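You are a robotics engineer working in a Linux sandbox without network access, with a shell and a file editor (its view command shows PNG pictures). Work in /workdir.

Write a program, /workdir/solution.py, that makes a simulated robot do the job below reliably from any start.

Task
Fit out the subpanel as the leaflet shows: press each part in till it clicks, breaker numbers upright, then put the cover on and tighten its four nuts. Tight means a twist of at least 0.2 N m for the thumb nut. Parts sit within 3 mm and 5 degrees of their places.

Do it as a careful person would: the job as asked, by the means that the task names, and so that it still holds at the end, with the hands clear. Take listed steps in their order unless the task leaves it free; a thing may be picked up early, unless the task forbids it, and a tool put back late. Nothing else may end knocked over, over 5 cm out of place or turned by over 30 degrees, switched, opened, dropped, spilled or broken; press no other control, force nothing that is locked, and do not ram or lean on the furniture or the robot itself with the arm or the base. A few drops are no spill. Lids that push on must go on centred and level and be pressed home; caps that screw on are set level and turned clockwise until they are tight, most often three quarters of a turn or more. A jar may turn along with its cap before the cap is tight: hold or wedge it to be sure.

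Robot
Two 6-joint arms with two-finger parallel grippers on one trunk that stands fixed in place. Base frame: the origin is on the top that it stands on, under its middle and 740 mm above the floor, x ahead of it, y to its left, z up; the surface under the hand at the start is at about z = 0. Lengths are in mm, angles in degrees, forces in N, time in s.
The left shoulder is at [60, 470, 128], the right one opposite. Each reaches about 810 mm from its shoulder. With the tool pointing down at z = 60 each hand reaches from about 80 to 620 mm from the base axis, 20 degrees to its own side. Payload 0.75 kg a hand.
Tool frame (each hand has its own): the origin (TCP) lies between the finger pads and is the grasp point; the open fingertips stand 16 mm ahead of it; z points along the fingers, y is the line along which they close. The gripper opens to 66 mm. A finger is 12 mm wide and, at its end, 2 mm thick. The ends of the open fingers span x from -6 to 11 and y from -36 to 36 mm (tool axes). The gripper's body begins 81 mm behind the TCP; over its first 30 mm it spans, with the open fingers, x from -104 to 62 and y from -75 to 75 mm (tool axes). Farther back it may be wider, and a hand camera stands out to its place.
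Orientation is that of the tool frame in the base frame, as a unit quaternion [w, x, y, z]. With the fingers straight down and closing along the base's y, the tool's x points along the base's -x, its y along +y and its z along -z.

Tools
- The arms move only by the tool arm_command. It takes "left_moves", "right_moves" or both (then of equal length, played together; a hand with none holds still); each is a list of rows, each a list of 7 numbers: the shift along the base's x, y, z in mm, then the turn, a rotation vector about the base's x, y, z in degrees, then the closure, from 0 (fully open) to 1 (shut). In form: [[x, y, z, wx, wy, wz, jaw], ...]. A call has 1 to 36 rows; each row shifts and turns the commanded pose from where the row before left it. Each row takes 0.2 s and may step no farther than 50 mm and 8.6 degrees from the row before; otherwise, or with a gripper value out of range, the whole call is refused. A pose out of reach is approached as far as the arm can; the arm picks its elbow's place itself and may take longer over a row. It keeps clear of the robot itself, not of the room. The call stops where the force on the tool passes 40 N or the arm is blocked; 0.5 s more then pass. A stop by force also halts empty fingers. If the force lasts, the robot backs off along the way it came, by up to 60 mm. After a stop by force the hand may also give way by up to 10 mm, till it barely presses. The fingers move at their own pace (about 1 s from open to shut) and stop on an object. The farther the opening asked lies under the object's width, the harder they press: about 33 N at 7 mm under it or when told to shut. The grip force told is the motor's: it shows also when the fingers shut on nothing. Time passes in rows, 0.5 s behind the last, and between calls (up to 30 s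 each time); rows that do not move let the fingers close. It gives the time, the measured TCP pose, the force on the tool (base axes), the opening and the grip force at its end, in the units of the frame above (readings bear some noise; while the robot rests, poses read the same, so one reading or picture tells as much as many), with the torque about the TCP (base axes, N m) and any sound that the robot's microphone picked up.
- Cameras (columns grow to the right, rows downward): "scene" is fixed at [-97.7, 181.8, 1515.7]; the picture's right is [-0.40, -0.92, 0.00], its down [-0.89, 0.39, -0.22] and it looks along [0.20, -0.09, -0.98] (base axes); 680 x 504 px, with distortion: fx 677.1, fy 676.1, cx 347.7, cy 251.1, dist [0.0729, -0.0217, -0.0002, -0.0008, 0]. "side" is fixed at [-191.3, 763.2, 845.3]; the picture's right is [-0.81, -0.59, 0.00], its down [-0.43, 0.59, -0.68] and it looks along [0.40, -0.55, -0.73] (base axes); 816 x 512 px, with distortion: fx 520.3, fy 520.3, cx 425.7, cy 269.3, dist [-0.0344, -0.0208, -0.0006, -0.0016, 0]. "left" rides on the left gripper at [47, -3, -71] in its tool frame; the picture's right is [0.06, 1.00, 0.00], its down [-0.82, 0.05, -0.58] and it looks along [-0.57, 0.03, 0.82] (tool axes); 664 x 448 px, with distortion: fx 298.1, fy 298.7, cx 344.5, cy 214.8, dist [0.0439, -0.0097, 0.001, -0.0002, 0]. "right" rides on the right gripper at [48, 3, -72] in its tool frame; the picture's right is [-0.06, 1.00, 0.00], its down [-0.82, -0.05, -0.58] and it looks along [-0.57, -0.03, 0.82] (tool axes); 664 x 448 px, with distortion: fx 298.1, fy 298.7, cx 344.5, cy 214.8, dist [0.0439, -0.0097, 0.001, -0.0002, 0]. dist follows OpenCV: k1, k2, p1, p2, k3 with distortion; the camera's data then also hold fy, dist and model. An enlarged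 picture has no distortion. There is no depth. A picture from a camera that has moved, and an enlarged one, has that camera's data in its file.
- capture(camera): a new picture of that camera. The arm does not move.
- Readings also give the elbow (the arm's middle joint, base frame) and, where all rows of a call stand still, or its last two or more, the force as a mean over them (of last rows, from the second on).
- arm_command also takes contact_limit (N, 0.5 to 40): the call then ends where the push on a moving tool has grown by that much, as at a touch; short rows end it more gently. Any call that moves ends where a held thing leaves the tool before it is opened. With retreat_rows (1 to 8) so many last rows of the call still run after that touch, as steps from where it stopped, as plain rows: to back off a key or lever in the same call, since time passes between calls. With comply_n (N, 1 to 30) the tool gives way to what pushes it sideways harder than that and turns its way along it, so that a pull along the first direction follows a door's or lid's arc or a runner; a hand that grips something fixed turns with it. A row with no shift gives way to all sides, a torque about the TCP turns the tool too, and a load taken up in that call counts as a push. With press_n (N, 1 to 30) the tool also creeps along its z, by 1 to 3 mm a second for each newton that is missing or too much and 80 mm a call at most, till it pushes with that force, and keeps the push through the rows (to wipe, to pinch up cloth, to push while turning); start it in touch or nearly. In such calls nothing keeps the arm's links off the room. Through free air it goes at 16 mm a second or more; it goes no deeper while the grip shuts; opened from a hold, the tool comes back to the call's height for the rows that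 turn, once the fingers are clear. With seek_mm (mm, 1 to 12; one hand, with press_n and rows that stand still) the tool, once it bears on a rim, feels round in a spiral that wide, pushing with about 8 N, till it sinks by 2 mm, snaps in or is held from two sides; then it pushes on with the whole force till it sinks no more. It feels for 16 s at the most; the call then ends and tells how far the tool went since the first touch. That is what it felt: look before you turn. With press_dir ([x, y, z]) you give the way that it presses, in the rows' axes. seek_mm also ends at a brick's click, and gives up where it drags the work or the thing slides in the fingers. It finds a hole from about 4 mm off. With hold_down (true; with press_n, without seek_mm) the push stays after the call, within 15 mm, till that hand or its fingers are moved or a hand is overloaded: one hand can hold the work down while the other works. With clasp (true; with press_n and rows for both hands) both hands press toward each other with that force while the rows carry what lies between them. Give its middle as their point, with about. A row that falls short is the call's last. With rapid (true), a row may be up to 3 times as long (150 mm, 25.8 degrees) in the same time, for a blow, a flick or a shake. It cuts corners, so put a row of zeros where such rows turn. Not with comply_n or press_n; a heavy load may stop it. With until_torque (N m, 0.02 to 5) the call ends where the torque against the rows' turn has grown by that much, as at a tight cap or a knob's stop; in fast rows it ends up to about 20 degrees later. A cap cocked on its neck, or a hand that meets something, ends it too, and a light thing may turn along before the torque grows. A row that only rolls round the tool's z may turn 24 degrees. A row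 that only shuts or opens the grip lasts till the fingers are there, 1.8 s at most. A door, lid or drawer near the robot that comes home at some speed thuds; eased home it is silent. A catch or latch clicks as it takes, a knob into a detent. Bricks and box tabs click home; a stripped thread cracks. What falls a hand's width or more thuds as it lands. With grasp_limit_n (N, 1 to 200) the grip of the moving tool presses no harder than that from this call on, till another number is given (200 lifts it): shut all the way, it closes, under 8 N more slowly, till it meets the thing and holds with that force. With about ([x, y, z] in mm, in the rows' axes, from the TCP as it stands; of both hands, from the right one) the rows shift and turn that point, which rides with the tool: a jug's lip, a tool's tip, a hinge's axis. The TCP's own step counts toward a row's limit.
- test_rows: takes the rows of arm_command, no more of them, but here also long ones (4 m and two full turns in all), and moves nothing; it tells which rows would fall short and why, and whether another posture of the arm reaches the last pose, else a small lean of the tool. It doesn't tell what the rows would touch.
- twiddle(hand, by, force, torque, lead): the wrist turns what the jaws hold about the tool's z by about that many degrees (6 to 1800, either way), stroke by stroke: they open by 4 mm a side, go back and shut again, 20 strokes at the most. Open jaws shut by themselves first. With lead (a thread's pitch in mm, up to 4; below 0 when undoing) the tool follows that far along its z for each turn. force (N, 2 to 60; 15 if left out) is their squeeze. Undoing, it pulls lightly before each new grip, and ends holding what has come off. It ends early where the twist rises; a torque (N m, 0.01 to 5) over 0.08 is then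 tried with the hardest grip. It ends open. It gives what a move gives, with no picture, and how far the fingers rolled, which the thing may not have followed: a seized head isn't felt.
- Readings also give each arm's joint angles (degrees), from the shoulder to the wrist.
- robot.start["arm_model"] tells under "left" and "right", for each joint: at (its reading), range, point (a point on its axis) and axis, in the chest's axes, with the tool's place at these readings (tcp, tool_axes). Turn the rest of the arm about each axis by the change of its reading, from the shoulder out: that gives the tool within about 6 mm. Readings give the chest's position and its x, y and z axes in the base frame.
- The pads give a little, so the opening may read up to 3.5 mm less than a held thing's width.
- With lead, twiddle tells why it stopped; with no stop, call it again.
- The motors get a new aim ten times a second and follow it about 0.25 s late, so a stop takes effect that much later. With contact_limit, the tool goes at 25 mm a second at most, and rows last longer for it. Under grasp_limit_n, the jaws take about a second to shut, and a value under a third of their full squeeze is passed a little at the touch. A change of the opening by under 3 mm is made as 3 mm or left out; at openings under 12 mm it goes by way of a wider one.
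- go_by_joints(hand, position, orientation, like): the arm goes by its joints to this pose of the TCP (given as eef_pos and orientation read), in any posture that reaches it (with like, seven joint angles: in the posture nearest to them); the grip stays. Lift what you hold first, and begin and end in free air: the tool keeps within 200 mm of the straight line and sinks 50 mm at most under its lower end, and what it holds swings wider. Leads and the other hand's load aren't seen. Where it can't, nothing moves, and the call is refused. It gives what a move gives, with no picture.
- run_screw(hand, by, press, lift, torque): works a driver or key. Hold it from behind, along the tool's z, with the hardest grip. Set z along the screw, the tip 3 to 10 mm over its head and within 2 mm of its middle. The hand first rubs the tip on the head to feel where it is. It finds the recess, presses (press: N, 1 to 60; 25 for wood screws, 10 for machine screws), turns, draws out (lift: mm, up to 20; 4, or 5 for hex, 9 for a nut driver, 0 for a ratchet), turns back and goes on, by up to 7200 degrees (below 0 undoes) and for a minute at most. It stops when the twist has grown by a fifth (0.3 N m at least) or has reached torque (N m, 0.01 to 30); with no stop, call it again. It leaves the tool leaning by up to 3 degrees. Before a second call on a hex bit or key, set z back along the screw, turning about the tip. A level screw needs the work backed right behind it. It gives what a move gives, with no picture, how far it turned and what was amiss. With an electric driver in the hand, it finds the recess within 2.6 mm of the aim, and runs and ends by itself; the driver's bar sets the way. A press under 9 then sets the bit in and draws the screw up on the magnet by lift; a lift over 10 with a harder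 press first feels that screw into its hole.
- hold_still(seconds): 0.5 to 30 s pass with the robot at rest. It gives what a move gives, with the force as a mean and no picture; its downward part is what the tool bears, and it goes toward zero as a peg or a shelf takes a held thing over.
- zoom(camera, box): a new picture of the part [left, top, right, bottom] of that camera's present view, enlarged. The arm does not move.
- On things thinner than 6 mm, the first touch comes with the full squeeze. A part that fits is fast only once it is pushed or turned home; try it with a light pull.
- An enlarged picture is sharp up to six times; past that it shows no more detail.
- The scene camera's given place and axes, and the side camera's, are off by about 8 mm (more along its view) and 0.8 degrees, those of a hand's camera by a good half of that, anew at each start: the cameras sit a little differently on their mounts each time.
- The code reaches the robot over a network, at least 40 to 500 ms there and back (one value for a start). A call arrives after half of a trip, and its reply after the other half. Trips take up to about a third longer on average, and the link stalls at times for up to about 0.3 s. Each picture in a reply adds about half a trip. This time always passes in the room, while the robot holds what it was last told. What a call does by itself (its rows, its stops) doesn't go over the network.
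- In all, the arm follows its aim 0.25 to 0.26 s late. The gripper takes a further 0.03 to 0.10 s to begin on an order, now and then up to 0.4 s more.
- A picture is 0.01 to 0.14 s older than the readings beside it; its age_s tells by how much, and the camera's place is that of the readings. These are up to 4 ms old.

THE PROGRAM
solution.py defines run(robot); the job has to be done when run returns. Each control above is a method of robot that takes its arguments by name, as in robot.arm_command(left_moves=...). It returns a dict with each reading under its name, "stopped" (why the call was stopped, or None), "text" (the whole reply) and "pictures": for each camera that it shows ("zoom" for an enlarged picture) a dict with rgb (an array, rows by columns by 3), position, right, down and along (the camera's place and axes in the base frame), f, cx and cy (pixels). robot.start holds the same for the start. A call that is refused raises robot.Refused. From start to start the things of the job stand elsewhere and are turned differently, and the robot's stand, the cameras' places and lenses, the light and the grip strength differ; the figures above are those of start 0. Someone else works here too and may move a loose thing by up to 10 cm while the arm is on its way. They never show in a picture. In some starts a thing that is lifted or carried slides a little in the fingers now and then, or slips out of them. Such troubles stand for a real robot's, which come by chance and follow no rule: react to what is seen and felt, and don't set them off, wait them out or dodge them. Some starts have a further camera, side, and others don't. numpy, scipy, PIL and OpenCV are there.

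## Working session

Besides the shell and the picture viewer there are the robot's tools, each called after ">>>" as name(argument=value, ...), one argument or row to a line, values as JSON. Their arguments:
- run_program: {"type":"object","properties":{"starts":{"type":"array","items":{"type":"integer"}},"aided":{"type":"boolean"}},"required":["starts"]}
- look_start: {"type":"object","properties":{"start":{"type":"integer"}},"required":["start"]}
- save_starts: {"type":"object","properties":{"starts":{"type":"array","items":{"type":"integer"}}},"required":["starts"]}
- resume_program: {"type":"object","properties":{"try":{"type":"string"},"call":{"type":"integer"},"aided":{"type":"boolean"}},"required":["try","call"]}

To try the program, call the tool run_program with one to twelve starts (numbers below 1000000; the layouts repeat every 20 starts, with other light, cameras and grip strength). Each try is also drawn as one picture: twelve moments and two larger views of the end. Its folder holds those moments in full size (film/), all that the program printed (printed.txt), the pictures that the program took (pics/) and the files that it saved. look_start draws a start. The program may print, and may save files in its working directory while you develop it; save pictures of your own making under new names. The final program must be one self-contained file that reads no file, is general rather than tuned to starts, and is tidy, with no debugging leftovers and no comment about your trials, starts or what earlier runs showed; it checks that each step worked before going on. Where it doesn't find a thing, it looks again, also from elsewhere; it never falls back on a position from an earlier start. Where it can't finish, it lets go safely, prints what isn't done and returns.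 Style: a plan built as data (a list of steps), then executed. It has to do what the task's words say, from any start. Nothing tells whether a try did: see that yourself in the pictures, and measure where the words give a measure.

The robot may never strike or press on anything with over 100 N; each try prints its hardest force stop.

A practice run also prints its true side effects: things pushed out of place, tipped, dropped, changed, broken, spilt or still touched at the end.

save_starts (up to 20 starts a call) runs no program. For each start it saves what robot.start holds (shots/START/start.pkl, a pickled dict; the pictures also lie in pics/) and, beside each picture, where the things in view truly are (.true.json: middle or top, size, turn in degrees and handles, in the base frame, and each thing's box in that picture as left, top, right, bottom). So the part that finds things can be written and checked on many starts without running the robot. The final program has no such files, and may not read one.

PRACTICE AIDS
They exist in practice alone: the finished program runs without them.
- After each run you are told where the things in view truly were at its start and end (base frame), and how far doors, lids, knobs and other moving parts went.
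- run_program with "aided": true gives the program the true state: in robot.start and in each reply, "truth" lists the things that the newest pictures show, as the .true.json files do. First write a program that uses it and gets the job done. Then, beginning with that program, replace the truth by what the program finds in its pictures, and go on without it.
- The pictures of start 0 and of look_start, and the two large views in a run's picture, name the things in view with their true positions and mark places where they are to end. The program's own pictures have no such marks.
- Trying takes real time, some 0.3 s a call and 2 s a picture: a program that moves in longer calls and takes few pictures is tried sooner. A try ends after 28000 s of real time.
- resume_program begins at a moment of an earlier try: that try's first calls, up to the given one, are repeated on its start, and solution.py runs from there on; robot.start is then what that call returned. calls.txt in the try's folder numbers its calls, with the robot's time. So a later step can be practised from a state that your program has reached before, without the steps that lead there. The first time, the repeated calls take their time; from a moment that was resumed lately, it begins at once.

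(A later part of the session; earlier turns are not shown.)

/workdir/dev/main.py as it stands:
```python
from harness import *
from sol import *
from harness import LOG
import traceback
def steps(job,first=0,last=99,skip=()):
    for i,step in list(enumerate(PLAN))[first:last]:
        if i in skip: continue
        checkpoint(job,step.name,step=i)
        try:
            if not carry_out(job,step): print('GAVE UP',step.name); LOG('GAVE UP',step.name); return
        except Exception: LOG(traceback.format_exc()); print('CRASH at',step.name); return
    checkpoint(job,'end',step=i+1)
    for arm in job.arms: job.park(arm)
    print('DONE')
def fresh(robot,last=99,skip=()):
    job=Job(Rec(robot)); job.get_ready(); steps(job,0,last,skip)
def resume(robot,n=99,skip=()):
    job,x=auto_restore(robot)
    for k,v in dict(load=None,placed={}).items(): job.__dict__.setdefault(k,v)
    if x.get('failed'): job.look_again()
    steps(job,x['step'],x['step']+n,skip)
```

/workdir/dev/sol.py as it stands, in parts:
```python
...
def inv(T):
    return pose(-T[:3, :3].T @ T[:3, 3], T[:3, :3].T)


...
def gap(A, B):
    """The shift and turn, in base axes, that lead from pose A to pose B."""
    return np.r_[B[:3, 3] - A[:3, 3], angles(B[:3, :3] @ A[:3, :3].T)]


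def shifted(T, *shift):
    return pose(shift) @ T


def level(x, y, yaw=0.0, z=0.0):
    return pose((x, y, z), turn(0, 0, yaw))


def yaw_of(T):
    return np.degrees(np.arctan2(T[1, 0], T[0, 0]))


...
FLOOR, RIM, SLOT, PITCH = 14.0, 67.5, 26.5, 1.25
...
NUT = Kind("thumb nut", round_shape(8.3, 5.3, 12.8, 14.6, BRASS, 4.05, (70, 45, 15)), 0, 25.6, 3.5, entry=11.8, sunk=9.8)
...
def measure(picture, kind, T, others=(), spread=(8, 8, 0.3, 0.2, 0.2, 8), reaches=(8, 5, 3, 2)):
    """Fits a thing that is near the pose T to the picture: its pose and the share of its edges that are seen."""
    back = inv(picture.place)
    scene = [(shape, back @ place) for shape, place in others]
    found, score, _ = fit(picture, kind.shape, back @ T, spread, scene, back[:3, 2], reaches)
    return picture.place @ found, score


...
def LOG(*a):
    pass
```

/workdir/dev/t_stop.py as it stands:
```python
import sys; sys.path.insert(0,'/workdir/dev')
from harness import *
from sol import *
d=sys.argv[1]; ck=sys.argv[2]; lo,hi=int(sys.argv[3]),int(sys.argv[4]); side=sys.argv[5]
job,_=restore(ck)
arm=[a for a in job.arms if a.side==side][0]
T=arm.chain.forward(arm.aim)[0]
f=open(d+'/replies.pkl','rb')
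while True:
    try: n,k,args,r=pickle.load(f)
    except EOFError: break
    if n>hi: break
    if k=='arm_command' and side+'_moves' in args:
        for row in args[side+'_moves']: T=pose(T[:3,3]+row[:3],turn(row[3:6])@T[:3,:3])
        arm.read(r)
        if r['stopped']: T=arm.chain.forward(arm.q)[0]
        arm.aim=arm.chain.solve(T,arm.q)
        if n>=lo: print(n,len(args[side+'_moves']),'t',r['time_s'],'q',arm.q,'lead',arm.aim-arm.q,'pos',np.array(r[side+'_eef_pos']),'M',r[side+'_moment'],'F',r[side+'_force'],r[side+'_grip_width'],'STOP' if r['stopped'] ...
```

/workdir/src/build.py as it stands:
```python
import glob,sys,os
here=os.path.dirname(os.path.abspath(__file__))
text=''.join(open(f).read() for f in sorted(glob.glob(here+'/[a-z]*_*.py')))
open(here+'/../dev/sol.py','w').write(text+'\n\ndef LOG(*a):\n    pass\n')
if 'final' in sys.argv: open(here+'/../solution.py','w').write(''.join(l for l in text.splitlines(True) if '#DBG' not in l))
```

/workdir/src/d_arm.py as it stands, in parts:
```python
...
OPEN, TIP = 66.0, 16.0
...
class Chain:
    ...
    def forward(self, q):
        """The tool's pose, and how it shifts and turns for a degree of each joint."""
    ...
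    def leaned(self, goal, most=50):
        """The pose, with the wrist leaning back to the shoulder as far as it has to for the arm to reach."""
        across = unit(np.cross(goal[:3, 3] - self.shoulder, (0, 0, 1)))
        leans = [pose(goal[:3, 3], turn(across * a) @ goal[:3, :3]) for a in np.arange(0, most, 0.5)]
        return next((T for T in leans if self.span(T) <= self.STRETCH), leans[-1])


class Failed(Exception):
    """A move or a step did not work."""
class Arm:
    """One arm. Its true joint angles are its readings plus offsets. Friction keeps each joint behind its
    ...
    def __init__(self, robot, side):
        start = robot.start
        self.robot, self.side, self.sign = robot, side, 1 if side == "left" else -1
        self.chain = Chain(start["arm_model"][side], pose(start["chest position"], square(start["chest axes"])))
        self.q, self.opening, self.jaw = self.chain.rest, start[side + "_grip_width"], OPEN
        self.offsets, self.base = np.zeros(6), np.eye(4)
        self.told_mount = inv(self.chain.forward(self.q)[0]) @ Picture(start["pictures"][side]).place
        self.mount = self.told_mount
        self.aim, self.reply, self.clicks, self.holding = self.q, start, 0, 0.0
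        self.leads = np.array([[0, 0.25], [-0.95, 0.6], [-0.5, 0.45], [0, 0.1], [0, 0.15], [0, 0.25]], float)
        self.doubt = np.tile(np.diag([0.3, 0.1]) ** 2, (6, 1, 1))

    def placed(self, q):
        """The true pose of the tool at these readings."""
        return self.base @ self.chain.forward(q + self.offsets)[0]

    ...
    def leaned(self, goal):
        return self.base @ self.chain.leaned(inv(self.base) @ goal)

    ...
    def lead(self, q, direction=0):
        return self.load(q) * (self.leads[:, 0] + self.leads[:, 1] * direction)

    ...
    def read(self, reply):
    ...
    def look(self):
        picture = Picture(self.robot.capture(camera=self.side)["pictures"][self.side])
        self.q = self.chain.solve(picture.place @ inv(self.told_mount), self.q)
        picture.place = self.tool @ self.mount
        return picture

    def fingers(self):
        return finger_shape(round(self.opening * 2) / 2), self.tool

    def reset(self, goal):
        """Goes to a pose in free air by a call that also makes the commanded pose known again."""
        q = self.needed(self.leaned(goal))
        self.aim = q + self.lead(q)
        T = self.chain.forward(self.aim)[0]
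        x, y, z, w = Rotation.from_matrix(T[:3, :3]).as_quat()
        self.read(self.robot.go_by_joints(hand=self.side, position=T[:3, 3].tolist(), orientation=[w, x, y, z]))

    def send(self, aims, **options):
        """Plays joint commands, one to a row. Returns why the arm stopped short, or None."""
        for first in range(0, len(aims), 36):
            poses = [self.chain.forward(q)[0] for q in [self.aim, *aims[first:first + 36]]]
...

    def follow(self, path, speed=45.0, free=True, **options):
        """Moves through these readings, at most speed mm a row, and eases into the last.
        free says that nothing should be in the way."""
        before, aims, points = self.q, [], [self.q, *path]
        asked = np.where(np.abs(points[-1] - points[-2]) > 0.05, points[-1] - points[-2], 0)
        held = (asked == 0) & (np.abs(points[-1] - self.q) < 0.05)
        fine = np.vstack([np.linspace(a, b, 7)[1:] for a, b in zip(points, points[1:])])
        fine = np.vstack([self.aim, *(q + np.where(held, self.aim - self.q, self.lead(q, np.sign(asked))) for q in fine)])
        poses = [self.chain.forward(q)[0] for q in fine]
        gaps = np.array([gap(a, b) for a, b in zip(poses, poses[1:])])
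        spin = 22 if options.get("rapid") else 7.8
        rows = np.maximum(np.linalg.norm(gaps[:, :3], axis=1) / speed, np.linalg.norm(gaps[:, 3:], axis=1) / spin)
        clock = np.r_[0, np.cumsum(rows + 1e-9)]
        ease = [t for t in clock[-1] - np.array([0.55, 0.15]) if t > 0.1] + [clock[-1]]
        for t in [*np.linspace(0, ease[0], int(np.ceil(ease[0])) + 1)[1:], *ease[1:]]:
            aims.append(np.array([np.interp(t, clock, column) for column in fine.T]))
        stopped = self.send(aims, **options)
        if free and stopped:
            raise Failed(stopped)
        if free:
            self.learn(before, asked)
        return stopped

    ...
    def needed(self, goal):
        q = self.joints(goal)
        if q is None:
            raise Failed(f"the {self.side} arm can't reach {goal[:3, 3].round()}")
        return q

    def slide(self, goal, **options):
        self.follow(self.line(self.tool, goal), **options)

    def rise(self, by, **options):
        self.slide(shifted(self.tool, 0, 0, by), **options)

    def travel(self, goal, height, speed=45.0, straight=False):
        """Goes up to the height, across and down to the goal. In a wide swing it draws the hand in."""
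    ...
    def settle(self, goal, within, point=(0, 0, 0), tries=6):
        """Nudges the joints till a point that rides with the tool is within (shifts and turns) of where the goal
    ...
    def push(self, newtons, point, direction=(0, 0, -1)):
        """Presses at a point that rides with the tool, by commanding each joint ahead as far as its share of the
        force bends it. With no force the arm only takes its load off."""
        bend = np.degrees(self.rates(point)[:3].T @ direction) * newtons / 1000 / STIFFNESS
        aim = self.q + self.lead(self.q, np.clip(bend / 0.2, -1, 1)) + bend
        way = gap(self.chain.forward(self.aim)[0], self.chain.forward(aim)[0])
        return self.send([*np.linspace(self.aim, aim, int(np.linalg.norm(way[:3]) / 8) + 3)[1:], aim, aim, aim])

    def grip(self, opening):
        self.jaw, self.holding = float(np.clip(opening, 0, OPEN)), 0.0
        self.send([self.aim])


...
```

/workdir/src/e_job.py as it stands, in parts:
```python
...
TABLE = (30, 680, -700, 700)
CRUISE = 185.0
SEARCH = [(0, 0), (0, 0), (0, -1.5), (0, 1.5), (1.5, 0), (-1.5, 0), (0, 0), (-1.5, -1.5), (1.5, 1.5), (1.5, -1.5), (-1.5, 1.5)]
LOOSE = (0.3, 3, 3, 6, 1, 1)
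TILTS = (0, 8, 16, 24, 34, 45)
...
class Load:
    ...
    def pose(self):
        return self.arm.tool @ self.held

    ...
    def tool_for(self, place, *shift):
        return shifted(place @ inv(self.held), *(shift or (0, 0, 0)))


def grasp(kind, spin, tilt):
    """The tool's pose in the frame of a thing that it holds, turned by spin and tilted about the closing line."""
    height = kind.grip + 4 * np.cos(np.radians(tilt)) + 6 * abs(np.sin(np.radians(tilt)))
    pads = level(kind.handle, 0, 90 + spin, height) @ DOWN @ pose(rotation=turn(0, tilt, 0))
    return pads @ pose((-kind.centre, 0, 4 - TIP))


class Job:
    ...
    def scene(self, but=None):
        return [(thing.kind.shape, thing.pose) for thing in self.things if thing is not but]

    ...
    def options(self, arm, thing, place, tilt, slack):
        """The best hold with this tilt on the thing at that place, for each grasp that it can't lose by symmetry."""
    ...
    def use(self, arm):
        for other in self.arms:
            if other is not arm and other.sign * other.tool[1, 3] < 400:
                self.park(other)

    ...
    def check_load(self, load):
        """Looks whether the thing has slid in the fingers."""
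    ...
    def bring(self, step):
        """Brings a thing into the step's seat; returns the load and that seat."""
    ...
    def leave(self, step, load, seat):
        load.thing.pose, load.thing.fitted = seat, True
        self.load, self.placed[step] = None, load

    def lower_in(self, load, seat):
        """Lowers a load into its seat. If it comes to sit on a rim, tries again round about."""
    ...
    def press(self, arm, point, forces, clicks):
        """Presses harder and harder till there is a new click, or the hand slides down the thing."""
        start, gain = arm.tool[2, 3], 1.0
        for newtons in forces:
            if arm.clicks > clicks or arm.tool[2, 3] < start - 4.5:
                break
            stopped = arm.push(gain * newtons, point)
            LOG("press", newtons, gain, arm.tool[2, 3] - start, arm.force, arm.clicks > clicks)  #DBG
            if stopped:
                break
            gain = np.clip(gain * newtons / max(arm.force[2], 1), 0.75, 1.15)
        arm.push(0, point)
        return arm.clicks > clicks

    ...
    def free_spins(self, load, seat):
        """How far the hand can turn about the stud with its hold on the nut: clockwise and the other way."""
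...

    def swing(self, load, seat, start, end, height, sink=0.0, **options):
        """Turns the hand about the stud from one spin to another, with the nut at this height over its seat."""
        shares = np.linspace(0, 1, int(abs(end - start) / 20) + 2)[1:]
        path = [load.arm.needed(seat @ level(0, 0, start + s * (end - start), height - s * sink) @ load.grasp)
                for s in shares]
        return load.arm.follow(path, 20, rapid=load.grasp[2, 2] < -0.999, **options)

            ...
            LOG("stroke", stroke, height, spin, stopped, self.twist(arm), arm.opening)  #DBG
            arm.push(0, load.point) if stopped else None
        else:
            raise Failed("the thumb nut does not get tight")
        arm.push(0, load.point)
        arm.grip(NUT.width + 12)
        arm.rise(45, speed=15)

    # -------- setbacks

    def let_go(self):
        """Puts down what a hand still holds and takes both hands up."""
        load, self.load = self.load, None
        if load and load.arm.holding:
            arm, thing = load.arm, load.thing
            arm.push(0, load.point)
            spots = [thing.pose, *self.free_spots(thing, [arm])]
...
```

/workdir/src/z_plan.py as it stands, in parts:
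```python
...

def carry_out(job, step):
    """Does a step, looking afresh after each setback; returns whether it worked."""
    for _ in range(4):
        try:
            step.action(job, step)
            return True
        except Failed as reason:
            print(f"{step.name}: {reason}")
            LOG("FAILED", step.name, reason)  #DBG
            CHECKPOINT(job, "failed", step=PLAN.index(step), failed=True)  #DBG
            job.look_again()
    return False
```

```bash
cd /workdir && cut -c1-200 runs/022_start0/log.txt | tail -60; python dev/t_stop.py runs/023_start0 runs/020_start0/ck_69.pkl 176 230 left | cut -c1-230 | awk 'NR%2==0' | head -30
```

```text
#72 settle left [ 0.01  1.28  1.37 -0.11 -0.04  0.24]
#73 settle left [-0.62 -0.61 -0.53 -0.02 -0.05 -0.01]
#74 gripped thumb nut 23.4 [-0.54  0.47  0.85  0.02 -0.05 -0.07]
#75 standing 0.67 [-0.21 -0.36 -0.   -0.   -0.   -0.  ] [-0.06 -0.13 -0.23 -2.18 -0.46 -0.  ]
#77 hold thumb nut 0.81 1.38 [ 0.   -0.72  0.61 -3.25  0.14 -0.03]
#78 settle left [-1.4   3.21 -5.55  0.36  0.22  0.08]
#79 settle left [-1.21  2.81 -1.94  0.67  0.4   0.63]
#80 settle left [ 1.34 -1.05  0.19 -0.52 -0.12  0.66]
#81 settle left [ 0.08 -0.17  0.94 -0.28  0.16 -0.16]
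#83 lower 4 [-0.17  0.9  10.72  0.53  0.23  0.11] [ 0.8  -1.07  2.92]
#84 lower 6 [-0.08  0.9  10.72  0.52  0.24  0.18] [0.22 1.06 9.88]
#85 lower 8 [-0.1   0.85 10.7   0.5   0.31  0.18] [ 0.11  0.04 11.5 ]
#86 checkpoint nut on
#87 h 10.78 (np.float64(9.303962899787194), np.float64(0.8378528849205591), array([0.11, 0.36])) 0.15 -1.63
#89 first [ 1.92 -1.66 10.61] [  63.15  -11.13  128.38   -2.06   62.56 -149.53] [0.02, 0.19, 0.08] 23.4 (np.float64(8.89026893980244), np.float64(0.7358368460207865), array([ 0.18, -0.36]))
#90 pull [ 1.91 -1.59 10.61] [ -0.45   0.31 -13.07]
#91 pull [ 1.91 -1.57 10.6 ] [ -1.34   1.59 -14.64]
#97 stroke 0 h 8.95 0.71 [-0.1  -0.63] hand [-1.08 -1.39 11.66] [ 0.68 -0.68 10.06] 25.0 -149.19 [0.0, 0.08, 0.08] [ 0.  -0.8  4.1] 11.3
#102 stroke 1 h 8.26 0.75 [-0.07 -0.78] hand [-1.83 -0.8   9.31] [-0.78  0.18  8.16] 23.7 -149.11 [-0.01, 0.1, 0.06] [ 0.2 -2.3  3.8] 12.1
#107 stroke 2 h 7.3 0.75 [-0.33 -0.69] hand [-1.99 -0.47  8.52] [ 0.48 -0.62  7.36] 25.0 -149.49 [-0.01, 0.05, 0.05] [ 0.7 -4.   0.6] 11.7
#112 stroke 3 h 6.1 0.78 [-0.16 -0.71] hand [-1.69 -0.57  6.98] [-0.31 -0.14  5.88] 23.7 -149.49 [-0.19, 0.18, 0.05] [ 1.2 -1.   2.9] 11.5
#117 stroke 4 h 5.1 0.71 [-0.09 -0.86] hand [-2.32  0.36  5.14] [-0.02 -0.35  4.63] 24.8 -149.41 [-0.05, 0.1, 0.01] [-0.6 -2.2  2.2] 11.3
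#122 stroke 5 h 4.04 0.67 [-0.24 -0.59] hand [-0.64  0.25  3.83] [ 0.79 -1.    2.6 ] 23.4 -149.31 [-0.13, 0.17, 0.08] [ 2.2 -5.   0.2] 12.3
#127 >> arm_command stopped in row 14 (left hand): the torque grew by the amount asked; the commanded pose is now the measured one ['stopped in row 14 (left hand): the torque grew by the amount asked;
#127 stroke 6 h 3.31 0.68 [-0.16 -0.53] hand [-0.72  0.6   2.81] [-0.58 -0.91  1.88] 24.4 -100.21 [0.0, -0.02, -0.03] [ 0.1 -0.4  0.1] 11.7
#127 checkpoint nut low
#129 slow -114.21 -0.93 0.26 25.4 [ 0.28 -0.33  2.38]
#130 slow -129.72 -0.49 -0.15 24.3 [ 1.89 -0.77  2.27]
#131 slow -144.04 -1.26 0.46 23.8 [ 2.79 -1.67  2.38]
#134 (np.float64(2.073273949056585), np.float64(0.6351341338617708), array([-0.1 , -0.31]))
#136 slow 134.86 -0.18 0.03 23.7 [-0.7  -2.68  3.53]
#137 slow 120.99 -1.38 0.49 24.3 [-0.64 -2.08  3.64]
#138 slow 105.18 -0.62 0.2 24.6 [-3.75 -4.32  3.71]
#139 slow 90.98 -1.44 0.34 22.9 [-7.5  -4.39  3.6 ]
#140 slow 76.6 -2.04 0.78 22.8 [-9.79 -3.62  3.43]
#141 slow 60.86 -1.26 0.12 18.5 [-13.39   0.31   3.05]
#142 slow 46.17 -1.5 0.17 14.0 [-15.74   5.04   3.5 ]
#143 slow 31.36 -1.6 0.29 9.5 [-15.77   9.39   3.47]
#144 >> arm_command stopped in row 4 (left hand): the held thing left the tool; the commanded pose is now the measured one ['stopped in row 4 (left hand): the held thing left the tool; the commanded p
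#144 slow 18.36 0.0 0.0 0.0 [-13.52  15.86   3.69]
#145 >> arm_command stopped in row 4 (left hand): the force on the tool passed its limit at 45 N (the readings are from after the stop); the commanded pose is now the measured one ['stops so far: 1, t
#145 slow 1.81 0.0 -0.02 0.0 [-11.87  16.95   3.43]
#146 >> arm_command stopped in row 4 (left hand): the force on the tool passed its limit at 44 N (the readings are from after the stop); the commanded pose is now the measured one ['stops so far: 2, t
#146 slow -11.91 0.0 0.0 0.0 [-9.89 18.02  3.46]
#147 >> arm_command stopped in row 4 (left hand): the force on the tool passed its limit at 45 N (the readings are from after the stop); the commanded pose is now the measured one ['stops so far: 3, t
#147 slow -24.83 0.0 -0.04 0.0 [-8.57 19.36  3.74]
#148 >> arm_command stopped in row 5 (left hand): the force on the tool passed its limit at 43 N (the readings are from after the stop); the commanded pose is now the measured one ['stops so far: 4, t
#148 slow -41.61 0.0 0.04 0.0 [-5.53 20.41  3.59]
#149 >> arm_command stopped in row 4 (left hand): the force on the tool passed its limit at 45 N (the readings are from after the stop); the commanded pose is now the measured one ['stops so far: 5, t
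#149 slow -57.74 0.0 -0.04 0.0 [-3.36 20.99  3.69]
#150 >> arm_command stopped in row 4 (left hand): the force on the tool passed its limit at 45 N (the readings are from after the stop); the commanded pose is now the measured one ['stops so far: 6, t
#150 slow -73.23 0.0 0.0 0.0 [-1.11 20.73  3.46]
#151 >> arm_command stopped in row 4 (left hand): the force on the tool passed its limit at 42 N (the readings are from after the stop); the commanded pose is now the measured one ['stops so far: 7, t
#151 slow -88.8 0.0 -0.04 0.0 [ 1.11 19.58  3.57]
#152 >> arm_command None ['stops so far: 7, the hardest at 45 N']
#152 slow -103.81 -0.76 0.06 0.0 [ 3.19 18.29  3.4 ]
#153 >> arm_command None ['stops so far: 7, the hardest at 45 N']
#153 slow -120.09 0.49 -0.01 0.0 [ 4.53 17.65  3.39]
#154 >> arm_command None ['stops so far: 7, the hardest at 45 N']
#154 slow -135.13 0.45 0.01 0.0 [ 5.62 16.75  3.22]
177 2 t 337.9 q [ 62.88 -10.4  129.09  -2.29  61.31 143.51] lead [ 0.31 -0.84  0.46  1.32 -1.09 -3.2 ] pos [187.9 235.2  90.4] M [-0.06, 0.04, 0.12] F [0.2, 0.1, -0.4] 25.1 
179 2 t 340.4 q [ 62.89 -10.38 129.09  -2.24  61.22 141.18] lead [ 0.3  -0.86  0.46  1.26 -0.99 -2.68] pos [187.9 234.8  90.3] M [0.05, -0.01, 0.1] F [0.7, -0.7, 0.2] 25.0 
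181 2 t 342.9 q [ 62.98 -10.41 129.11  -2.3   61.13 139.21] lead [ 0.22 -0.83  0.44  1.33 -0.91 -2.5 ] pos [187.8 234.5  90.4] M [0.03, -0.09, 0.04] F [0.2, 0.7, 0.0] 24.8 
183 2 t 345.4 q [ 62.96 -10.38 129.07  -2.3   61.2  138.2 ] lead [ 0.24 -0.86  0.48  1.33 -0.98 -3.3 ] pos [187.9 234.6  90.4] M [-0.02, 0.04, 0.05] F [-0.7, -1.0, 1.1] 24.7 
185 2 t 347.9 q [ 63.01 -10.45 129.09  -2.29  61.07 135.7 ] lead [ 0.19 -0.79  0.46  1.31 -0.85 -2.6 ] pos [187.8 234.1  90.7] M [0.05, -0.02, -0.01] F [0.8, -1.1, 0.5] 24.4 
187 15 t 350.5 q [ 63.05 -10.45 129.04  -1.63  60.55 125.89] lead [0. 0. 0. 0. 0. 0.] pos [186.8 231.2  90.9] M [-0.12, 0.0, -0.14] F [0.2, -3.9, 0.8] 23.7 STOP
189 1 t 353.6 q [ 63.04 -10.47 129.04  -1.65  60.36 126.29] lead [-0.03 -0.27 -0.07  0.83 -0.68 -0.84] pos [187.2 230.7  91. ] M [0.04, 0.0, -0.04] F [-0.2, -0.7, -0.2] 37.4 
192 1 t 356.9 q [ 62.57 -10.5  129.26  -2.19  61.41 142.03] lead [-0.22 -0.26  0.24  0.62 -0.66 -0.83] pos [188.3 236.9  90.1] M [0.05, -0.05, -0.11] F [-0.3, -1.4, 0.0] 25.0 
194 2 t 359.4 q [ 62.46 -10.51 129.29  -2.04  61.44 140.79] lead [-0.1  -0.25  0.21  0.48 -0.69 -1.39] pos [188.3 237.2  90. ] M [-0.02, 0.08, 0.11] F [-1.5, -1.4, 3.4] 25.0 
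196 2 t 361.9 q [ 62.39 -10.53 129.34  -2.    61.33 138.68] lead [-0.03 -0.23  0.17  0.43 -0.58 -1.08] pos [188.5 237.2  89.9] M [0.01, 0.05, 0.09] F [-0.3, -1.1, 2.8] 24.8 
198 2 t 364.4 q [ 62.29 -10.66 129.47  -1.93  61.18 137.08] lead [ 0.07 -0.1   0.03  0.37 -0.43 -1.28] pos [188.6 237.5  89.9] M [0.01, 0.08, 0.07] F [-0.3, -1.2, 1.6] 24.6 
200 2 t 366.9 q [ 62.22 -10.66 129.5   -2.    61.19 134.77] lead [ 0.14 -0.1   0.01  0.43 -0.44 -0.77] pos [189.  237.9  89.7] M [0.01, -0.08, 0.02] F [0.6, -1.0, 1.4] 24.4 
202 2 t 369.3 q [ 62.18 -10.66 129.5   -2.01  61.19 133.08] lead [ 0.18 -0.1   0.    0.45 -0.43 -0.88] pos [189.2 238.   89.7] M [-0.01, 0.07, -0.01] F [0.4, -1.5, -0.1] 24.2 
204 5 t 372.5 q [ 61.39 -10.8  129.65  -2.15  61.49 125.07] lead [ 0.09 -0.13 -0.25  0.76 -0.59 -1.  ] pos [191.9 241.7  89.7] M [0.18, -0.01, -0.01] F [1.2, 7.6, 3.4] 23.4 
206 3 t 375.2 q [ 63.47 -10.67 129.47  -1.43  59.8  141.98] lead [-0.39  0.39 -0.64 -0.04  0.95 -1.08] pos [184.5 229.9  89.9] M [-0.04, 0.02, -0.03] F [0.9, 1.5, -0.2] 37.4 
209 1 t 378.0 q [ 62.84 -10.54 129.26  -1.83  60.68 142.2 ] lead [-1.01  0.25 -0.42 -0.03  0.79 -1.31] pos [187.4 233.5  90.3] M [-0.01, 0.0, 0.0] F [-0.9, -0.6, -1.3] 37.4 
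211 2 t 380.4 q [ 62.76 -10.45 129.19  -1.9   60.87 142.09] lead [-0.92  0.17 -0.36  0.04  0.6  -2.09] pos [187.8 234.1  90.2] M [-0.05, 0.09, 0.04] F [-0.2, 1.8, 0.0] 25.0 
213 2 t 382.9 q [ 62.79 -10.44 129.18  -1.93  60.86 140.38] lead [-0.95  0.16 -0.35  0.07  0.61 -2.18] pos [187.8 234.   90.2] M [0.03, -0.06, 0.1] F [-3.6, 1.5, -0.3] 25.0 
215 2 t 385.4 q [ 62.75 -10.45 129.19  -1.88  60.85 138.61] lead [-0.92  0.17 -0.35  0.02  0.62 -2.22] pos [187.8 234.   90.2] M [-0.03, 0.09, 0.08] F [-1.2, 0.2, -0.2] 24.7 
217 2 t 387.9 q [ 62.78 -10.46 129.18  -1.9   60.85 136.51] lead [-0.94  0.18 -0.34  0.04  0.62 -1.92] pos [187.8 233.9  90.3] M [-0.01, 0.06, 0.12] F [-1.1, 0.5, -0.5] 24.4 
219 2 t 390.4 q [ 62.82 -10.43 129.1   -1.81  60.89 134.4 ] lead [-0.99  0.14 -0.26 -0.06  0.58 -1.6 ] pos [187.5 233.4  90.5] M [-0.06, -0.05, -0.1] F [-1.1, -1.3, -0.1] 24.1 
221 15 t 393.0 q [ 63.67 -10.45 128.94  -0.29  59.65 124.  ] lead [0. 0. 0. 0. 0. 0.] pos [182.2 224.7  91.4] M [-0.08, 0.18, -0.47] F [0.2, -11.8, -0.5] 19.9 STOP
223 5 t 396.7 q [ 63.66 -10.43 128.9   -0.27  59.63 125.15] lead [-0.35 -0.25 -0.15  0.44 -0.22 -0.94] pos [182.3 224.5  91.4] M [-0.17, -0.03, -0.31] F [-1.6, -8.2, -0.3] 19.8 
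225 7 t 400.7 q [ 62.27 -16.33 115.8   -0.53  80.06 126.02] lead [ 1.12 -0.81 -0.52  0.7  -1.01 -1.16] pos [187.1 231.8 183.8] M [-0.01, -0.02, 0.0] F [-0.3, -0.1, -1.0] 29.6 
227 14 t 407.9 q [-89.03 -15.11  86.89  -0.53 108.83   1.52] lead [-1.66 -1.6   0.4  -0.24  0.25 -3.61] pos [ 62.3 732.3 327.5] M [0.02, -0.01, -0.01] F [0.0, 0.3, -1.5] 65.7 
```

```bash
cd /workdir && cut -c1-400 runs/021_start0/log.txt | tail -22; ls runs/023_start0/pics | head -40; cat runs/023_start0/truth.json 2>/dev/null | head -50; ls runs/023_start0
```

```text
#118 restored /workdir/runs/020_start0/ck_118.pkl 0.71
#118 [ 63.02 -13.52 130.33  -2.09  59.65   1.8 ] [[-175.  175.]
 [-104.   70.]
 [   2.  178.]
 [-175.  175.]
 [-105.  126.]
 [-175.  175.]] [ 0.    0.    0.   -0.06  0.04  1.  ]
#119 h (np.float64(9.14735239422204), np.float64(0.8187056813729492), array([0.04, 0.29]))
#120 >> arm_command stopped in row 6 (left hand): the held thing left the tool; the commanded pose is now the measured one ['stopped in row 6 (left hand): the held thing left the tool; the commanded pose is now the measured one']
091_left.json
091_left.png
096_left.json
096_left.png
099_left.json
099_left.png
111_left.json
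111_left.png
127_left.json
127_left.png
133_left.json
133_left.png
139_left.json
139_left.png
144_left.json
144_left.png
150_left.json
150_left.png
156_left.json
156_left.png
162_left.json
162_left.png
168_left.json
168_left.png
188_left.json
188_left.png
207_left.json
207_left.png
226_left.json
226_left.png
243_left.json
243_left.png
268_scene.json
268_scene.png
269_zoom.json
269_zoom.png
270_zoom.json
270_zoom.png
271_zoom.json
271_zoom.png
calls.txt
ck_222.pkl
ck_249.pkl
ck_479.pkl
ck_69.pkl
ck_707.pkl
film
film.png
log.txt
pics
printed.txt
replies.pkl
solution.py
```

```bash
cd /workdir && cat > dev/crop.py <<'EOF'
import sys,cv2,numpy as np
out=sys.argv[1]; x0,y0,x1,y1,s=map(int,sys.argv[2].split(',')); cols=int(sys.argv[3])
ims=[cv2.resize(cv2.imread(f)[y0:y1,x0:x1],None,fx=s,fy=s,interpolation=cv2.INTER_CUBIC) for f in sys.argv[4:]]
for im,f in zip(ims,sys.argv[4:]): cv2.putText(im,f.split('/')[-1],(4,14),0,0.45,(0,255,0),1)
while len(ims)%cols: ims.append(ims[0]*0)
cv2.imwrite(out,np.vstack([np.hstack(ims[i:i+cols]) for i in range(0,len(ims),cols)]))
EOF
python dev/crop.py /tmp/a.png 260,130,420,280,2 4 runs/023_start0/pics/{127,133,139,144,150,156,162,168,188,207,226,243}_left.png; grep -n "twiddle" -r runs/020_start0/log.txt | cut -c1-500 | head
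```

```text
43:#119 >> twiddle None ['fingers rolled: 360.0', 'strokes: 4']
45:#121 >> twiddle None ['fingers rolled: 360.0', 'strokes: 4']
47:#123 >> twiddle None ['fingers rolled: 360.0', 'strokes: 4']
49:#125 >> twiddle None ['fingers rolled: 360.0', 'strokes: 4']
```

View /tmp/a.png

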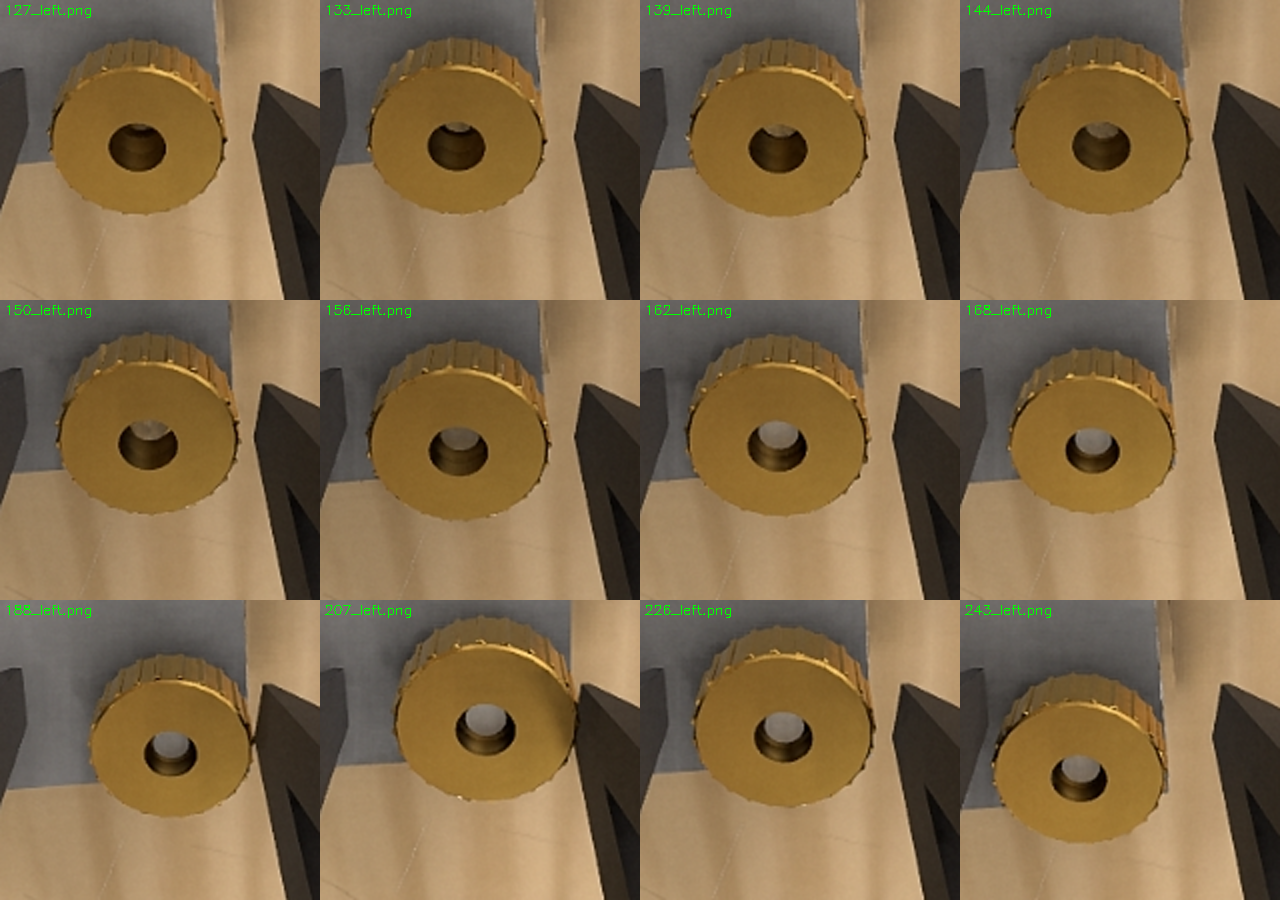

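```bash
cd /workdir && python - <<'EOF'
import re
p='src/d_arm.py'; s=open(p).read()
s=s.replace('''        self.aim, self.reply, self.clicks, self.holding = self.q, start, 0, 0.0
''','''        self.aim, self.aim_known, self.reply, self.clicks, self.holding = self.q, False, start, 0, 0.0
''')
s=s.replace('''        q = self.needed(self.leaned(goal))
        self.aim = q + self.lead(q)
        T = self.chain.forward(self.aim)[0]
        x, y, z, w = Rotation.from_matrix(T[:3, :3]).as_quat()
        self.read(self.robot.go_by_joints(hand=self.side, position=T[:3, 3].tolist(), orientation=[w, x, y, z]))
''','''        q = self.needed(self.leaned(goal))
        self.aim = q + self.lead(q)
        T = self.chain.forward(self.aim)[0]
        x, y, z, w = Rotation.from_matrix(T[:3, :3]).as_quat()
        self.read(self.robot.go_by_joints(hand=self.side, position=T[:3, 3].tolist(), orientation=[w, x, y, z],
                                          like=self.reply[self.side + "_joint angles"]))
        self.aim_known = not self.reply["stopped"]
        LOG("reset", self.aim - self.q, gap(goal, self.tool))  #DBG
''')
s=s.replace('''            if stopped:
                self.aim = self.q
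''','''            if stopped:
                self.aim, self.aim_known = self.q + self.lead(self.q), False
''')
s=s.replace('''    def follow(self, path, speed=45.0, free=True, **options):
        """Moves through these readings, at most speed mm a row, and eases into the last.''','''    def follow(self, path, speed=45.0, free=True, spin=7.8, **options):
        """Moves through these readings, at most speed mm and spin degrees a row, and eases into the last.''')
s=s.replace('''        spin = 22 if options.get("rapid") else 7.8
''','')
s=s.replace('''        stopped = self.send(aims, **options)
        if free and stopped:
            raise Failed(stopped)
        if free:
''','''        stopped = self.send(aims, **options, **({"rapid": True} if spin > 8 else {}))
        if free and stopped:
            raise Failed(stopped)
        if free and self.aim_known:
''')
s=s.replace('''        self.slide(shifted(self.tool, 0, 0, by), **options)
''','''        """Goes straight up into free air."""
        goal = shifted(self.tool, 0, 0, by)
        self.slide(goal, **options)
        if not self.aim_known:
            self.reset(goal)
''')
open(p,'w').write(s)

p='src/e_job.py'; s=open(p).read()
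a=s.index('    def swing(self'); b=s.index('    # -------- setbacks')
s=s[:a]+'''    def swing(self, load, seat, start, end, height, sink=0.0, slow=False, **options):
        """Turns the hand about the stud from one spin to another, with the nut at this height over its seat."""
        shares = np.linspace(0, 1, int(abs(end - start) / 20) + 2)[1:]
        path = [load.arm.needed(seat @ level(0, 0, start + s * (end - start), height - s * sink) @ load.grasp)
                for s in shares]
        return load.arm.follow(path, 20, spin=7.8 if slow or load.grasp[2, 2] > -0.999 else 22, **options)

    def nut_height(self, load, height):
        """Measures how far over its seat a nut on its stud is."""
        arm, seat = load.arm, load.thing.pose
        T, score = measure(arm.look(), NUT, shifted(seat, 0, 0, height), [*self.scene(load.thing), arm.fingers()],
                           (0.4, 0.4, 2, 0.1, 0.1, 0.01), (8, 5, 3, 2))
        LOG("nut", score, gap(seat, T)[:3], "hand", gap(seat, arm.tool @ inv(load.grasp))[:3])  #DBG
        if score < 0.35:
            raise Failed("the thumb nut is not on its stud")
        return T[2, 3] - seat[2, 3]

    def start_nut(self, step):
        """Sets a nut on its stud and turns it till the thread holds it against a light pull."""
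        load, seat = self.bring(step)
        arm = load.arm
        for _ in range(4):
            low = self.free_spins(load, seat)[0]
            arm.push(0, load.point)
            self.swing(load, seat, 0, low, load.pose[2, 3] - seat[2, 3], 1.5, free=False)
            seat, height = seat @ level(0, 0, low), load.pose[2, 3]
            arm.push(2, load.point, (0, 0, 1))
            LOG("pull", load.pose[2, 3] - height, arm.force)  #DBG
            if load.pose[2, 3] < height + 1.2:
                self.leave(step, load, seat)
                return arm.push(0, load.point)
            arm.rise(12, speed=8)
            seat = seat @ level(0, 0, self.free_spins(load, seat)[1] / 2)
            arm.travel(load.tool_for(seat, 0, 0, NUT.entry + 12), 0)
            self.check_load(load)
            self.lower_in(load, seat)
        raise Failed("the thumb nut does not take the thread")

    def screw_on(self, step):
        """Runs a nut down stroke by stroke. It is tight once it is down and a new stroke meets the twist at once."""
        at_nut = step not in self.placed
        if at_nut:
            self.start_nut(step)
        load = self.placed[step]
        arm, seat, height, stops = load.arm, load.thing.pose, 7.0, 0
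        low, high = self.free_spins(load, seat)
        LOG("spins", low, high)  #DBG
        stroke = min(high - low, 270)
        for count in range(int(3600 / max(stroke, 50))):
            if at_nut:
                arm.grip(NUT.width + 12)
                self.swing(load, seat, high - stroke if count else 0, high, height)
            else:
                above = seat @ level(0, 0, high, 28) @ load.grasp
                self.use(arm)
                arm.jaw = NUT.width + 14
                arm.travel(above, 0 if np.linalg.norm(gap(arm.tool, above)[:2]) < 20 else CRUISE)
                arm.settle(above, (2, 2, 4, 3, 3, 9), (0, 0, TIP), 2)
            if not at_nut or count % round(270 / stroke) == 0:
                height = self.nut_height(load, height)
            hold = seat @ level(0, 0, high, height) @ load.grasp
            if not at_nut:
                arm.slide(hold, speed=8)
            arm.settle(hold, (2, 2, 2, 3, 3, 9), (0, 0, TIP), 2)
            arm.grip(0)
            if not -4 < arm.opening - NUT.width < 3:
                raise Failed("the fingers missed the thumb nut")
            sink = np.clip(height, 0, PITCH * stroke / 360)
            stopped = self.swing(load, seat, high, high - stroke, height, sink, height < 2, free=False, until_torque=TIGHT)
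            turned = (20 - yaw_of(inv(hold) @ arm.tool) * hold[2, 2]) % 360 - 20
            LOG("stroke", count, height, turned, stopped, arm.reply[arm.side + "_moment"], arm.opening)  #DBG
            height, at_nut, stops = height - sink, not stopped, stops + bool(stopped)
            if stopped:
                arm.grip(NUT.width + 14)
                arm.rise(28, speed=12)
                if "torque" in stopped and turned < 70 and self.nut_height(load, max(height, 0)) < 2.5:
                    return arm.rise(30)
            if stops == 5:
                break
        raise Failed("the thumb nut does not get tight")

'''+s[b:]
s=s.replace('''CRUISE = 185.0
''','''CRUISE = 185.0
TIGHT = 0.27  # N m
''')
s=s.replace('''            turned = (20 - yaw_of(inv(hold) @ arm.tool) * hold[2, 2]) % 360 - 20
''','''            turned = (20 - yaw_of(arm.tool @ inv(hold))) % 360 - 20
''')
open(p,'w').write(s)

p='dev/main.py'; s=open(p).read()
s=s.replace('''            if not carry_out(job,step):''','''            if not carry_out(job,step,TRIES[0]):''').replace('import traceback','import traceback\nTRIES=[4]')
s=s.replace('''    if x.get('failed')''','''    for a in job.arms: a.__dict__.setdefault('aim_known',True)
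    if x.get('failed')''')
open(p,'w').write(s)
p='src/z_plan.py'; s=open(p).read()
s=s.replace('def carry_out(job, step):','def carry_out(job, step, attempts=4):').replace('for _ in range(4):','for _ in range(attempts):')
open(p,'w').write(s)
EOF
python src/build.py; cat > solution.py <<'EOF'
import sys; sys.path.insert(0,'/workdir/dev')
import main
def run(robot):
    main.TRIES[0]=1
    main.resume(robot)
EOF
```

```text
(no output)
```

>>> resume_program(
  try="020_start0",
  call=69,
)

```text
start 0: the program ran to its end; ended at 652 s after 237 calls; force stops 0; side effects: none; picture: runs/024_start0/film.png
truly, at the start (base frame, mm): panel cover middle [297.0, 490.0, 13.0], turned -90.0 degrees; cable bushing middle [503.0, -80.0, 11.0], turned -121.0 degrees; cable bushing middle [361.0, -99.0, 11.0], turned -86.0 degrees; cable bushing middle [444.0, -204.0, 11.0], turned -82.0 degrees; neutral bar middle [180.0, -375.0, 13.0], turned 20.0 degrees; ground bar middle [294.0, -378.0, 13.0], turned -28.0 degrees; lug cover middle [497.0, -261.0, 12.0], turned -84.0 degrees; lug cover middle [439.0, -294.0, 12.0], turned -85.0 degrees; double breaker middle [318.0, -277.0, 35.0], turned -88.0 degrees; red breaker middle [94.0, -226.0, 35.0], turned -56.0 degrees; blue breaker middle [331.0, -182.0, 35.0], turned -100.0 degrees; yellow breaker middle [154.0, -110.0, 35.0], turned -84.0 degrees; red breaker middle [209.0, -271.0, 35.0], turned -71.0 degrees; red breaker middle [195.0, -182.0, 35.0], turned -119.0 degrees; blue breaker middle [282.0, -114.0, 35.0], turned -90.0 degrees; thumb nut middle [459.0, 332.0, 8.0], turned -85.0 degrees
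truly, at the end (base frame, mm): panel cover middle [290.0, 101.0, 81.0], turned -90.0 degrees; cable bushing middle [503.0, -80.0, 11.0], turned -121.0 degrees; cable bushing middle [361.0, -99.0, 11.0], turned -86.0 degrees; cable bushing middle [444.0, -204.0, 11.0], turned -82.0 degrees; neutral bar middle [180.0, -375.0, 13.0], turned 20.0 degrees; ground bar middle [294.0, -378.0, 13.0], turned -28.0 degrees; lug cover middle [497.0, -261.0, 12.0], turned -84.0 degrees; lug cover middle [439.0, -294.0, 12.0], turned -85.0 degrees; double breaker middle [318.0, -277.0, 35.0], turned -88.0 degrees; red breaker middle [94.0, -226.0, 35.0], turned -56.0 degrees; blue breaker middle [331.0, -182.0, 35.0], turned -100.0 degrees; yellow breaker middle [154.0, -110.0, 35.0], turned -84.0 degrees; red breaker middle [209.0, -271.0, 35.0], turned -71.0 degrees; red breaker middle [195.0, -182.0, 35.0], turned -119.0 degrees; blue breaker middle [282.0, -114.0, 35.0], turned -90.0 degrees; thumb nut middle [394.0, -34.0, 78.0], turned -137.0 degrees
thumb nut 3: the fingers missed the thumb nut
GAVE UP thumb nut 3
```

```bash
cd /workdir; grep -v "settle\|lower" runs/024_start0/log.txt | cut -c1-190
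```

```text
#69 restored /workdir/runs/020_start0/ck_69.pkl 0.1
#69 checkpoint thumb nut 1
#69 route thumb nut left True tilt 0.26 0.75 1.89 [546.01 526.06 -85.65] [ 184.48  233.62 -150.04]
#71 spot thumb nut 0.88 0.9 [-0.95 -0.84  0.16 -0.01 -0.    3.01]
#74 gripped thumb nut 24.4 [ 0.1  -0.45  0.74  0.05  0.18  0.37]
#75 standing 0.58 [-0.19 -0.84 -0.01 -0.   -0.    0.  ] [-0.01  0.87 -1.08  0.86  0.03  0.  ]
#77 hold thumb nut 0.75 1.6 [-0.04 -0.49  0.66 -3.95  0.06  0.  ]
#89 pull 0.0 [-2.08  1.74 -6.7 ]
#90 spins 0 300
#93 nut 0.78 [-0.03 -0.62  6.96] hand [-0.43 -1.32  7.88]
#95 stroke 0 6.96 269.44 None [0.01, 0.02, 0.02] 25.0
#98 nut 0.81 [ 0.15 -0.94  6.09] hand [-0.55 -1.05  6.9 ]
#100 stroke 1 6.09 269.34 None [-0.07, 0.05, 0.05] 24.8
#103 nut 0.77 [ 0.07 -0.62  5.21] hand [-0.04 -1.28  5.26]
#105 stroke 2 5.21 269.61 None [0.14, 0.06, 0.03] 24.7
#108 nut 0.67 [-0.1  -0.51  3.95] hand [ 0.04 -2.03  3.84]
#111 stroke 3 3.95 269.31 None [0.24, 0.01, 0.07] 23.5
#114 nut 0.69 [-0.08 -0.56  3.16] hand [ 0.46 -0.55  2.98]
#116 stroke 4 3.16 269.48 None [0.1, 0.12, 0.08] 23.4
#119 nut 0.67 [-0.16 -0.62  2.21] hand [-0.47 -0.53  1.96]
#121 stroke 5 2.21 269.7 None [0.22, 0.09, 0.05] 23.4
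#124 nut 0.61 [ 0.01 -0.38  0.99] hand [ 1.82 -0.99  0.95]
#127 stroke 6 0.99 269.55 None [0.14, 0.11, 0.04] 23.4
#130 nut 0.63 [ 0.05 -0.44  0.16] hand [ 0.59 -1.62  0.4 ]
#132 >> arm_command stopped in row 16 (left hand): the torque grew by the amount asked; the commanded pose is now the measured one ['stopped in row 16 (left hand): the torque grew by the amo
#132 stroke 7 0.16 102.54 stopped in row 16 (left hand): the torque grew by the amount asked; the commanded pose is now the measured one [-0.02, -0.03, -0.44] 23.7
#135 reset [-0.18 -0.38 -0.68 -0.03 -0.09  0.08] [-0.18 -0.21  0.86 -0.24 -0.14 -0.06]
#137 nut 0.68 [ 0.17 -0.38 -0.11] hand [-0.25  1.72 27.22]
#140 >> arm_command stopped in row 4 (left hand): the torque grew by the amount asked; the commanded pose is now the measured one ['stopped in row 4 (left hand): the torque grew by the amoun
#140 stroke 8 -0.11 16.9 stopped in row 4 (left hand): the torque grew by the amount asked; the commanded pose is now the measured one [-0.08, 0.02, -0.15] 23.7
#143 reset [-0.17 -0.76 -0.46  0.14 -0.28 -0.12] [ 0.43 -0.8   0.19 -0.08 -0.05  0.1 ]
#144 nut 0.59 [ 0.18 -0.4   0.02] hand [ 1.95 -1.67 28.85]
#145 checkpoint thumb nut 2
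#145 route thumb nut left True tilt 16.0 0.8 3.22 [ 457.74  330.71 -103.21] [ 392.3   -34.52 -150.04]
#147 spot thumb nut 0.55 0.98 [-0.42 -0.96  0.12  0.02 -0.   -4.73]
#150 gripped thumb nut 23.4 [ 1.52  1.09 -0.08  0.04 -0.02  0.18]
#151 standing 0.85 [-0.22  0.66 -0.   -0.    0.    0.  ] [-0.1  -0.36  0.21 -0.72  0.15  0.  ]
#153 hold thumb nut 0.88 0.94 [ 0.05 -0.76  0.48 -0.59 -0.14  0.  ]
#165 pull -0.0 [ 1.35 -2.3  -5.65]
#166 spins 0 100
#169 nut 0.82 [-0.21 -0.1   6.9 ] hand [0.45 0.51 9.09]
#172 stroke 0 6.9 100.06 None [-0.16, -0.15, 0.06] 23.4
#176 stroke 1 6.55 100.2 None [0.01, -0.19, 0.06] 23.7
#180 stroke 2 6.2 100.28 None [0.11, -0.02, 0.07] 23.7
#183 nut 0.77 [-0.24  0.05  5.38] hand [-0.93 -0.56  5.68]
#185 stroke 3 5.38 100.17 None [-0.18, -0.08, 0.05] 23.7
#189 stroke 4 5.03 100.16 None [0.12, -0.12, 0.08] 23.7
#193 stroke 5 4.69 100.1 None [-0.11, -0.2, 0.09] 23.7
#196 nut 0.77 [-0.1   0.06  4.6 ] hand [-1.05  0.4   3.82]
#198 stroke 6 4.6 100.24 None [-0.03, -0.23, 0.07] 23.5
#202 stroke 7 4.26 100.13 None [0.07, 0.02, 0.11] 23.7
#206 stroke 8 3.91 100.01 None [0.06, -0.06, 0.03] 23.7
#209 nut 0.8 [-0.35  0.    3.7 ] hand [ 0.01 -0.05  4.11]
#211 stroke 9 3.7 99.95 None [0.04, -0.05, 0.06] 23.5
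#215 stroke 10 3.36 100.45 None [-0.12, -0.24, 0.03] 23.4
#219 stroke 11 3.01 100.23 None [0.07, -0.07, 0.06] 23.7
#222 nut 0.81 [-0.22 -0.01  2.71] hand [-1.4   1.06  2.52]
#224 stroke 12 2.71 100.4 None [0.12, -0.14, 0.05] 23.4
#228 stroke 13 2.36 100.65 None [-0.25, -0.13, 0.07] 23.7
#232 stroke 14 2.01 100.72 None [-0.14, -0.26, 0.06] 23.7
#235 nut 0.71 [-0.34 -0.11  1.52] hand [-0.65 -1.73  0.75]
#237 stroke 15 1.52 100.71 None [0.05, -0.11, 0.08] 23.7
#241 stroke 16 1.17 100.79 None [-0.08, -0.3, 0.08] 23.7
#245 stroke 17 0.82 100.75 None [-0.09, -0.28, 0.03] 23.7
#248 nut 0.67 [-0.21 -0.03  0.81] hand [-1.11 -0.67 -0.71]
#250 stroke 18 0.81 100.8 None [0.02, -0.17, 0.03] 23.7
#254 stroke 19 0.46 101.06 None [0.07, -0.2, 0.07] 23.7
#258 stroke 20 0.11 100.82 None [-0.08, -0.35, 0.06] 23.7
#261 nut 0.7 [-0.36 -0.01 -0.15] hand [ 0.19 -0.53  0.27]
#263 stroke 21 -0.15 100.76 None [0.13, -0.11, 0.04] 23.7
#267 stroke 22 -0.15 100.88 None [0.05, -0.27, 0.05] 23.5
#272 >> arm_command stopped in row 10 (left hand): the torque grew by the amount asked; the commanded pose is now the measured one ['stopped in row 10 (left hand): the torque grew by the amo
#272 stroke 23 -0.15 59.74 stopped in row 10 (left hand): the torque grew by the amount asked; the commanded pose is now the measured one [0.03, 0.09, -0.46] 23.7
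#275 reset [ 0.01 -0.26 -1.98  0.11  0.64 -0.32] [ 1.45 -1.96  7.19 -0.66 -0.47  0.05]
#276 nut 0.63 [ 0.09  0.36 -0.66] hand [ 1.69 -1.1  32.94]
#277 checkpoint thumb nut 3
#277 route thumb nut left True tilt 0.26 0.84 1.89 [ 455.26  471.44 -124.68] [ 392.48  233.48 -120.04]
#279 spot thumb nut 0.64 0.88 [-0.31 -0.74  0.12  0.01  0.01  1.77]
#288 gripped thumb nut 0.0 [-9.75  5.19 -8.68 -0.89 -0.78  0.07]
#288 FAILED thumb nut 3 the fingers missed the thumb nut
#288 checkpoint failed
#306 stock double breaker [(np.float64(0.71), [316.4, -277.3, 1.7])]
#306 stock red breaker [(np.float64(0.85), [92.8, -225.6, 33.8]), (np.float64(0.84), [207.5, -271.1, 19.2]), (np.float64(0.81), [194.0, -182.2, -30.0])]
#306 stock blue breaker [(np.float64(0.88), [329.0, -182.3, -9.7]), (np.float64(0.85), [280.5, -114.2, -0.4])]
#306 stock yellow breaker [(np.float64(0.7), [152.6, -109.9, 6.4])]
#306 stock ground bar [(np.float64(0.47), [292.8, -378.4, 61.8])]
#306 stock bushing [(np.float64(0.95), [500.8, -80.3, 0.7]), (np.float64(0.94), [358.8, -99.7, 0.0]), (np.float64(0.93), [442.4, -203.8, 0.0])]
#306 stock lug cover [(np.float64(0.8), [495.1, -261.3, -0.0]), (np.float64(0.78), [438.2, -294.0, -3.2])]
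#306 stock neutral bar [(np.float64(0.72), [177.8, -374.9, 109.7])]
#306 stock thumb nut [(np.float64(0.8), [450.1, 483.6, 1.2]), (np.float64(0.77), [464.6, 426.3, -4.1])]
#306 GAVE UP thumb nut 3
```

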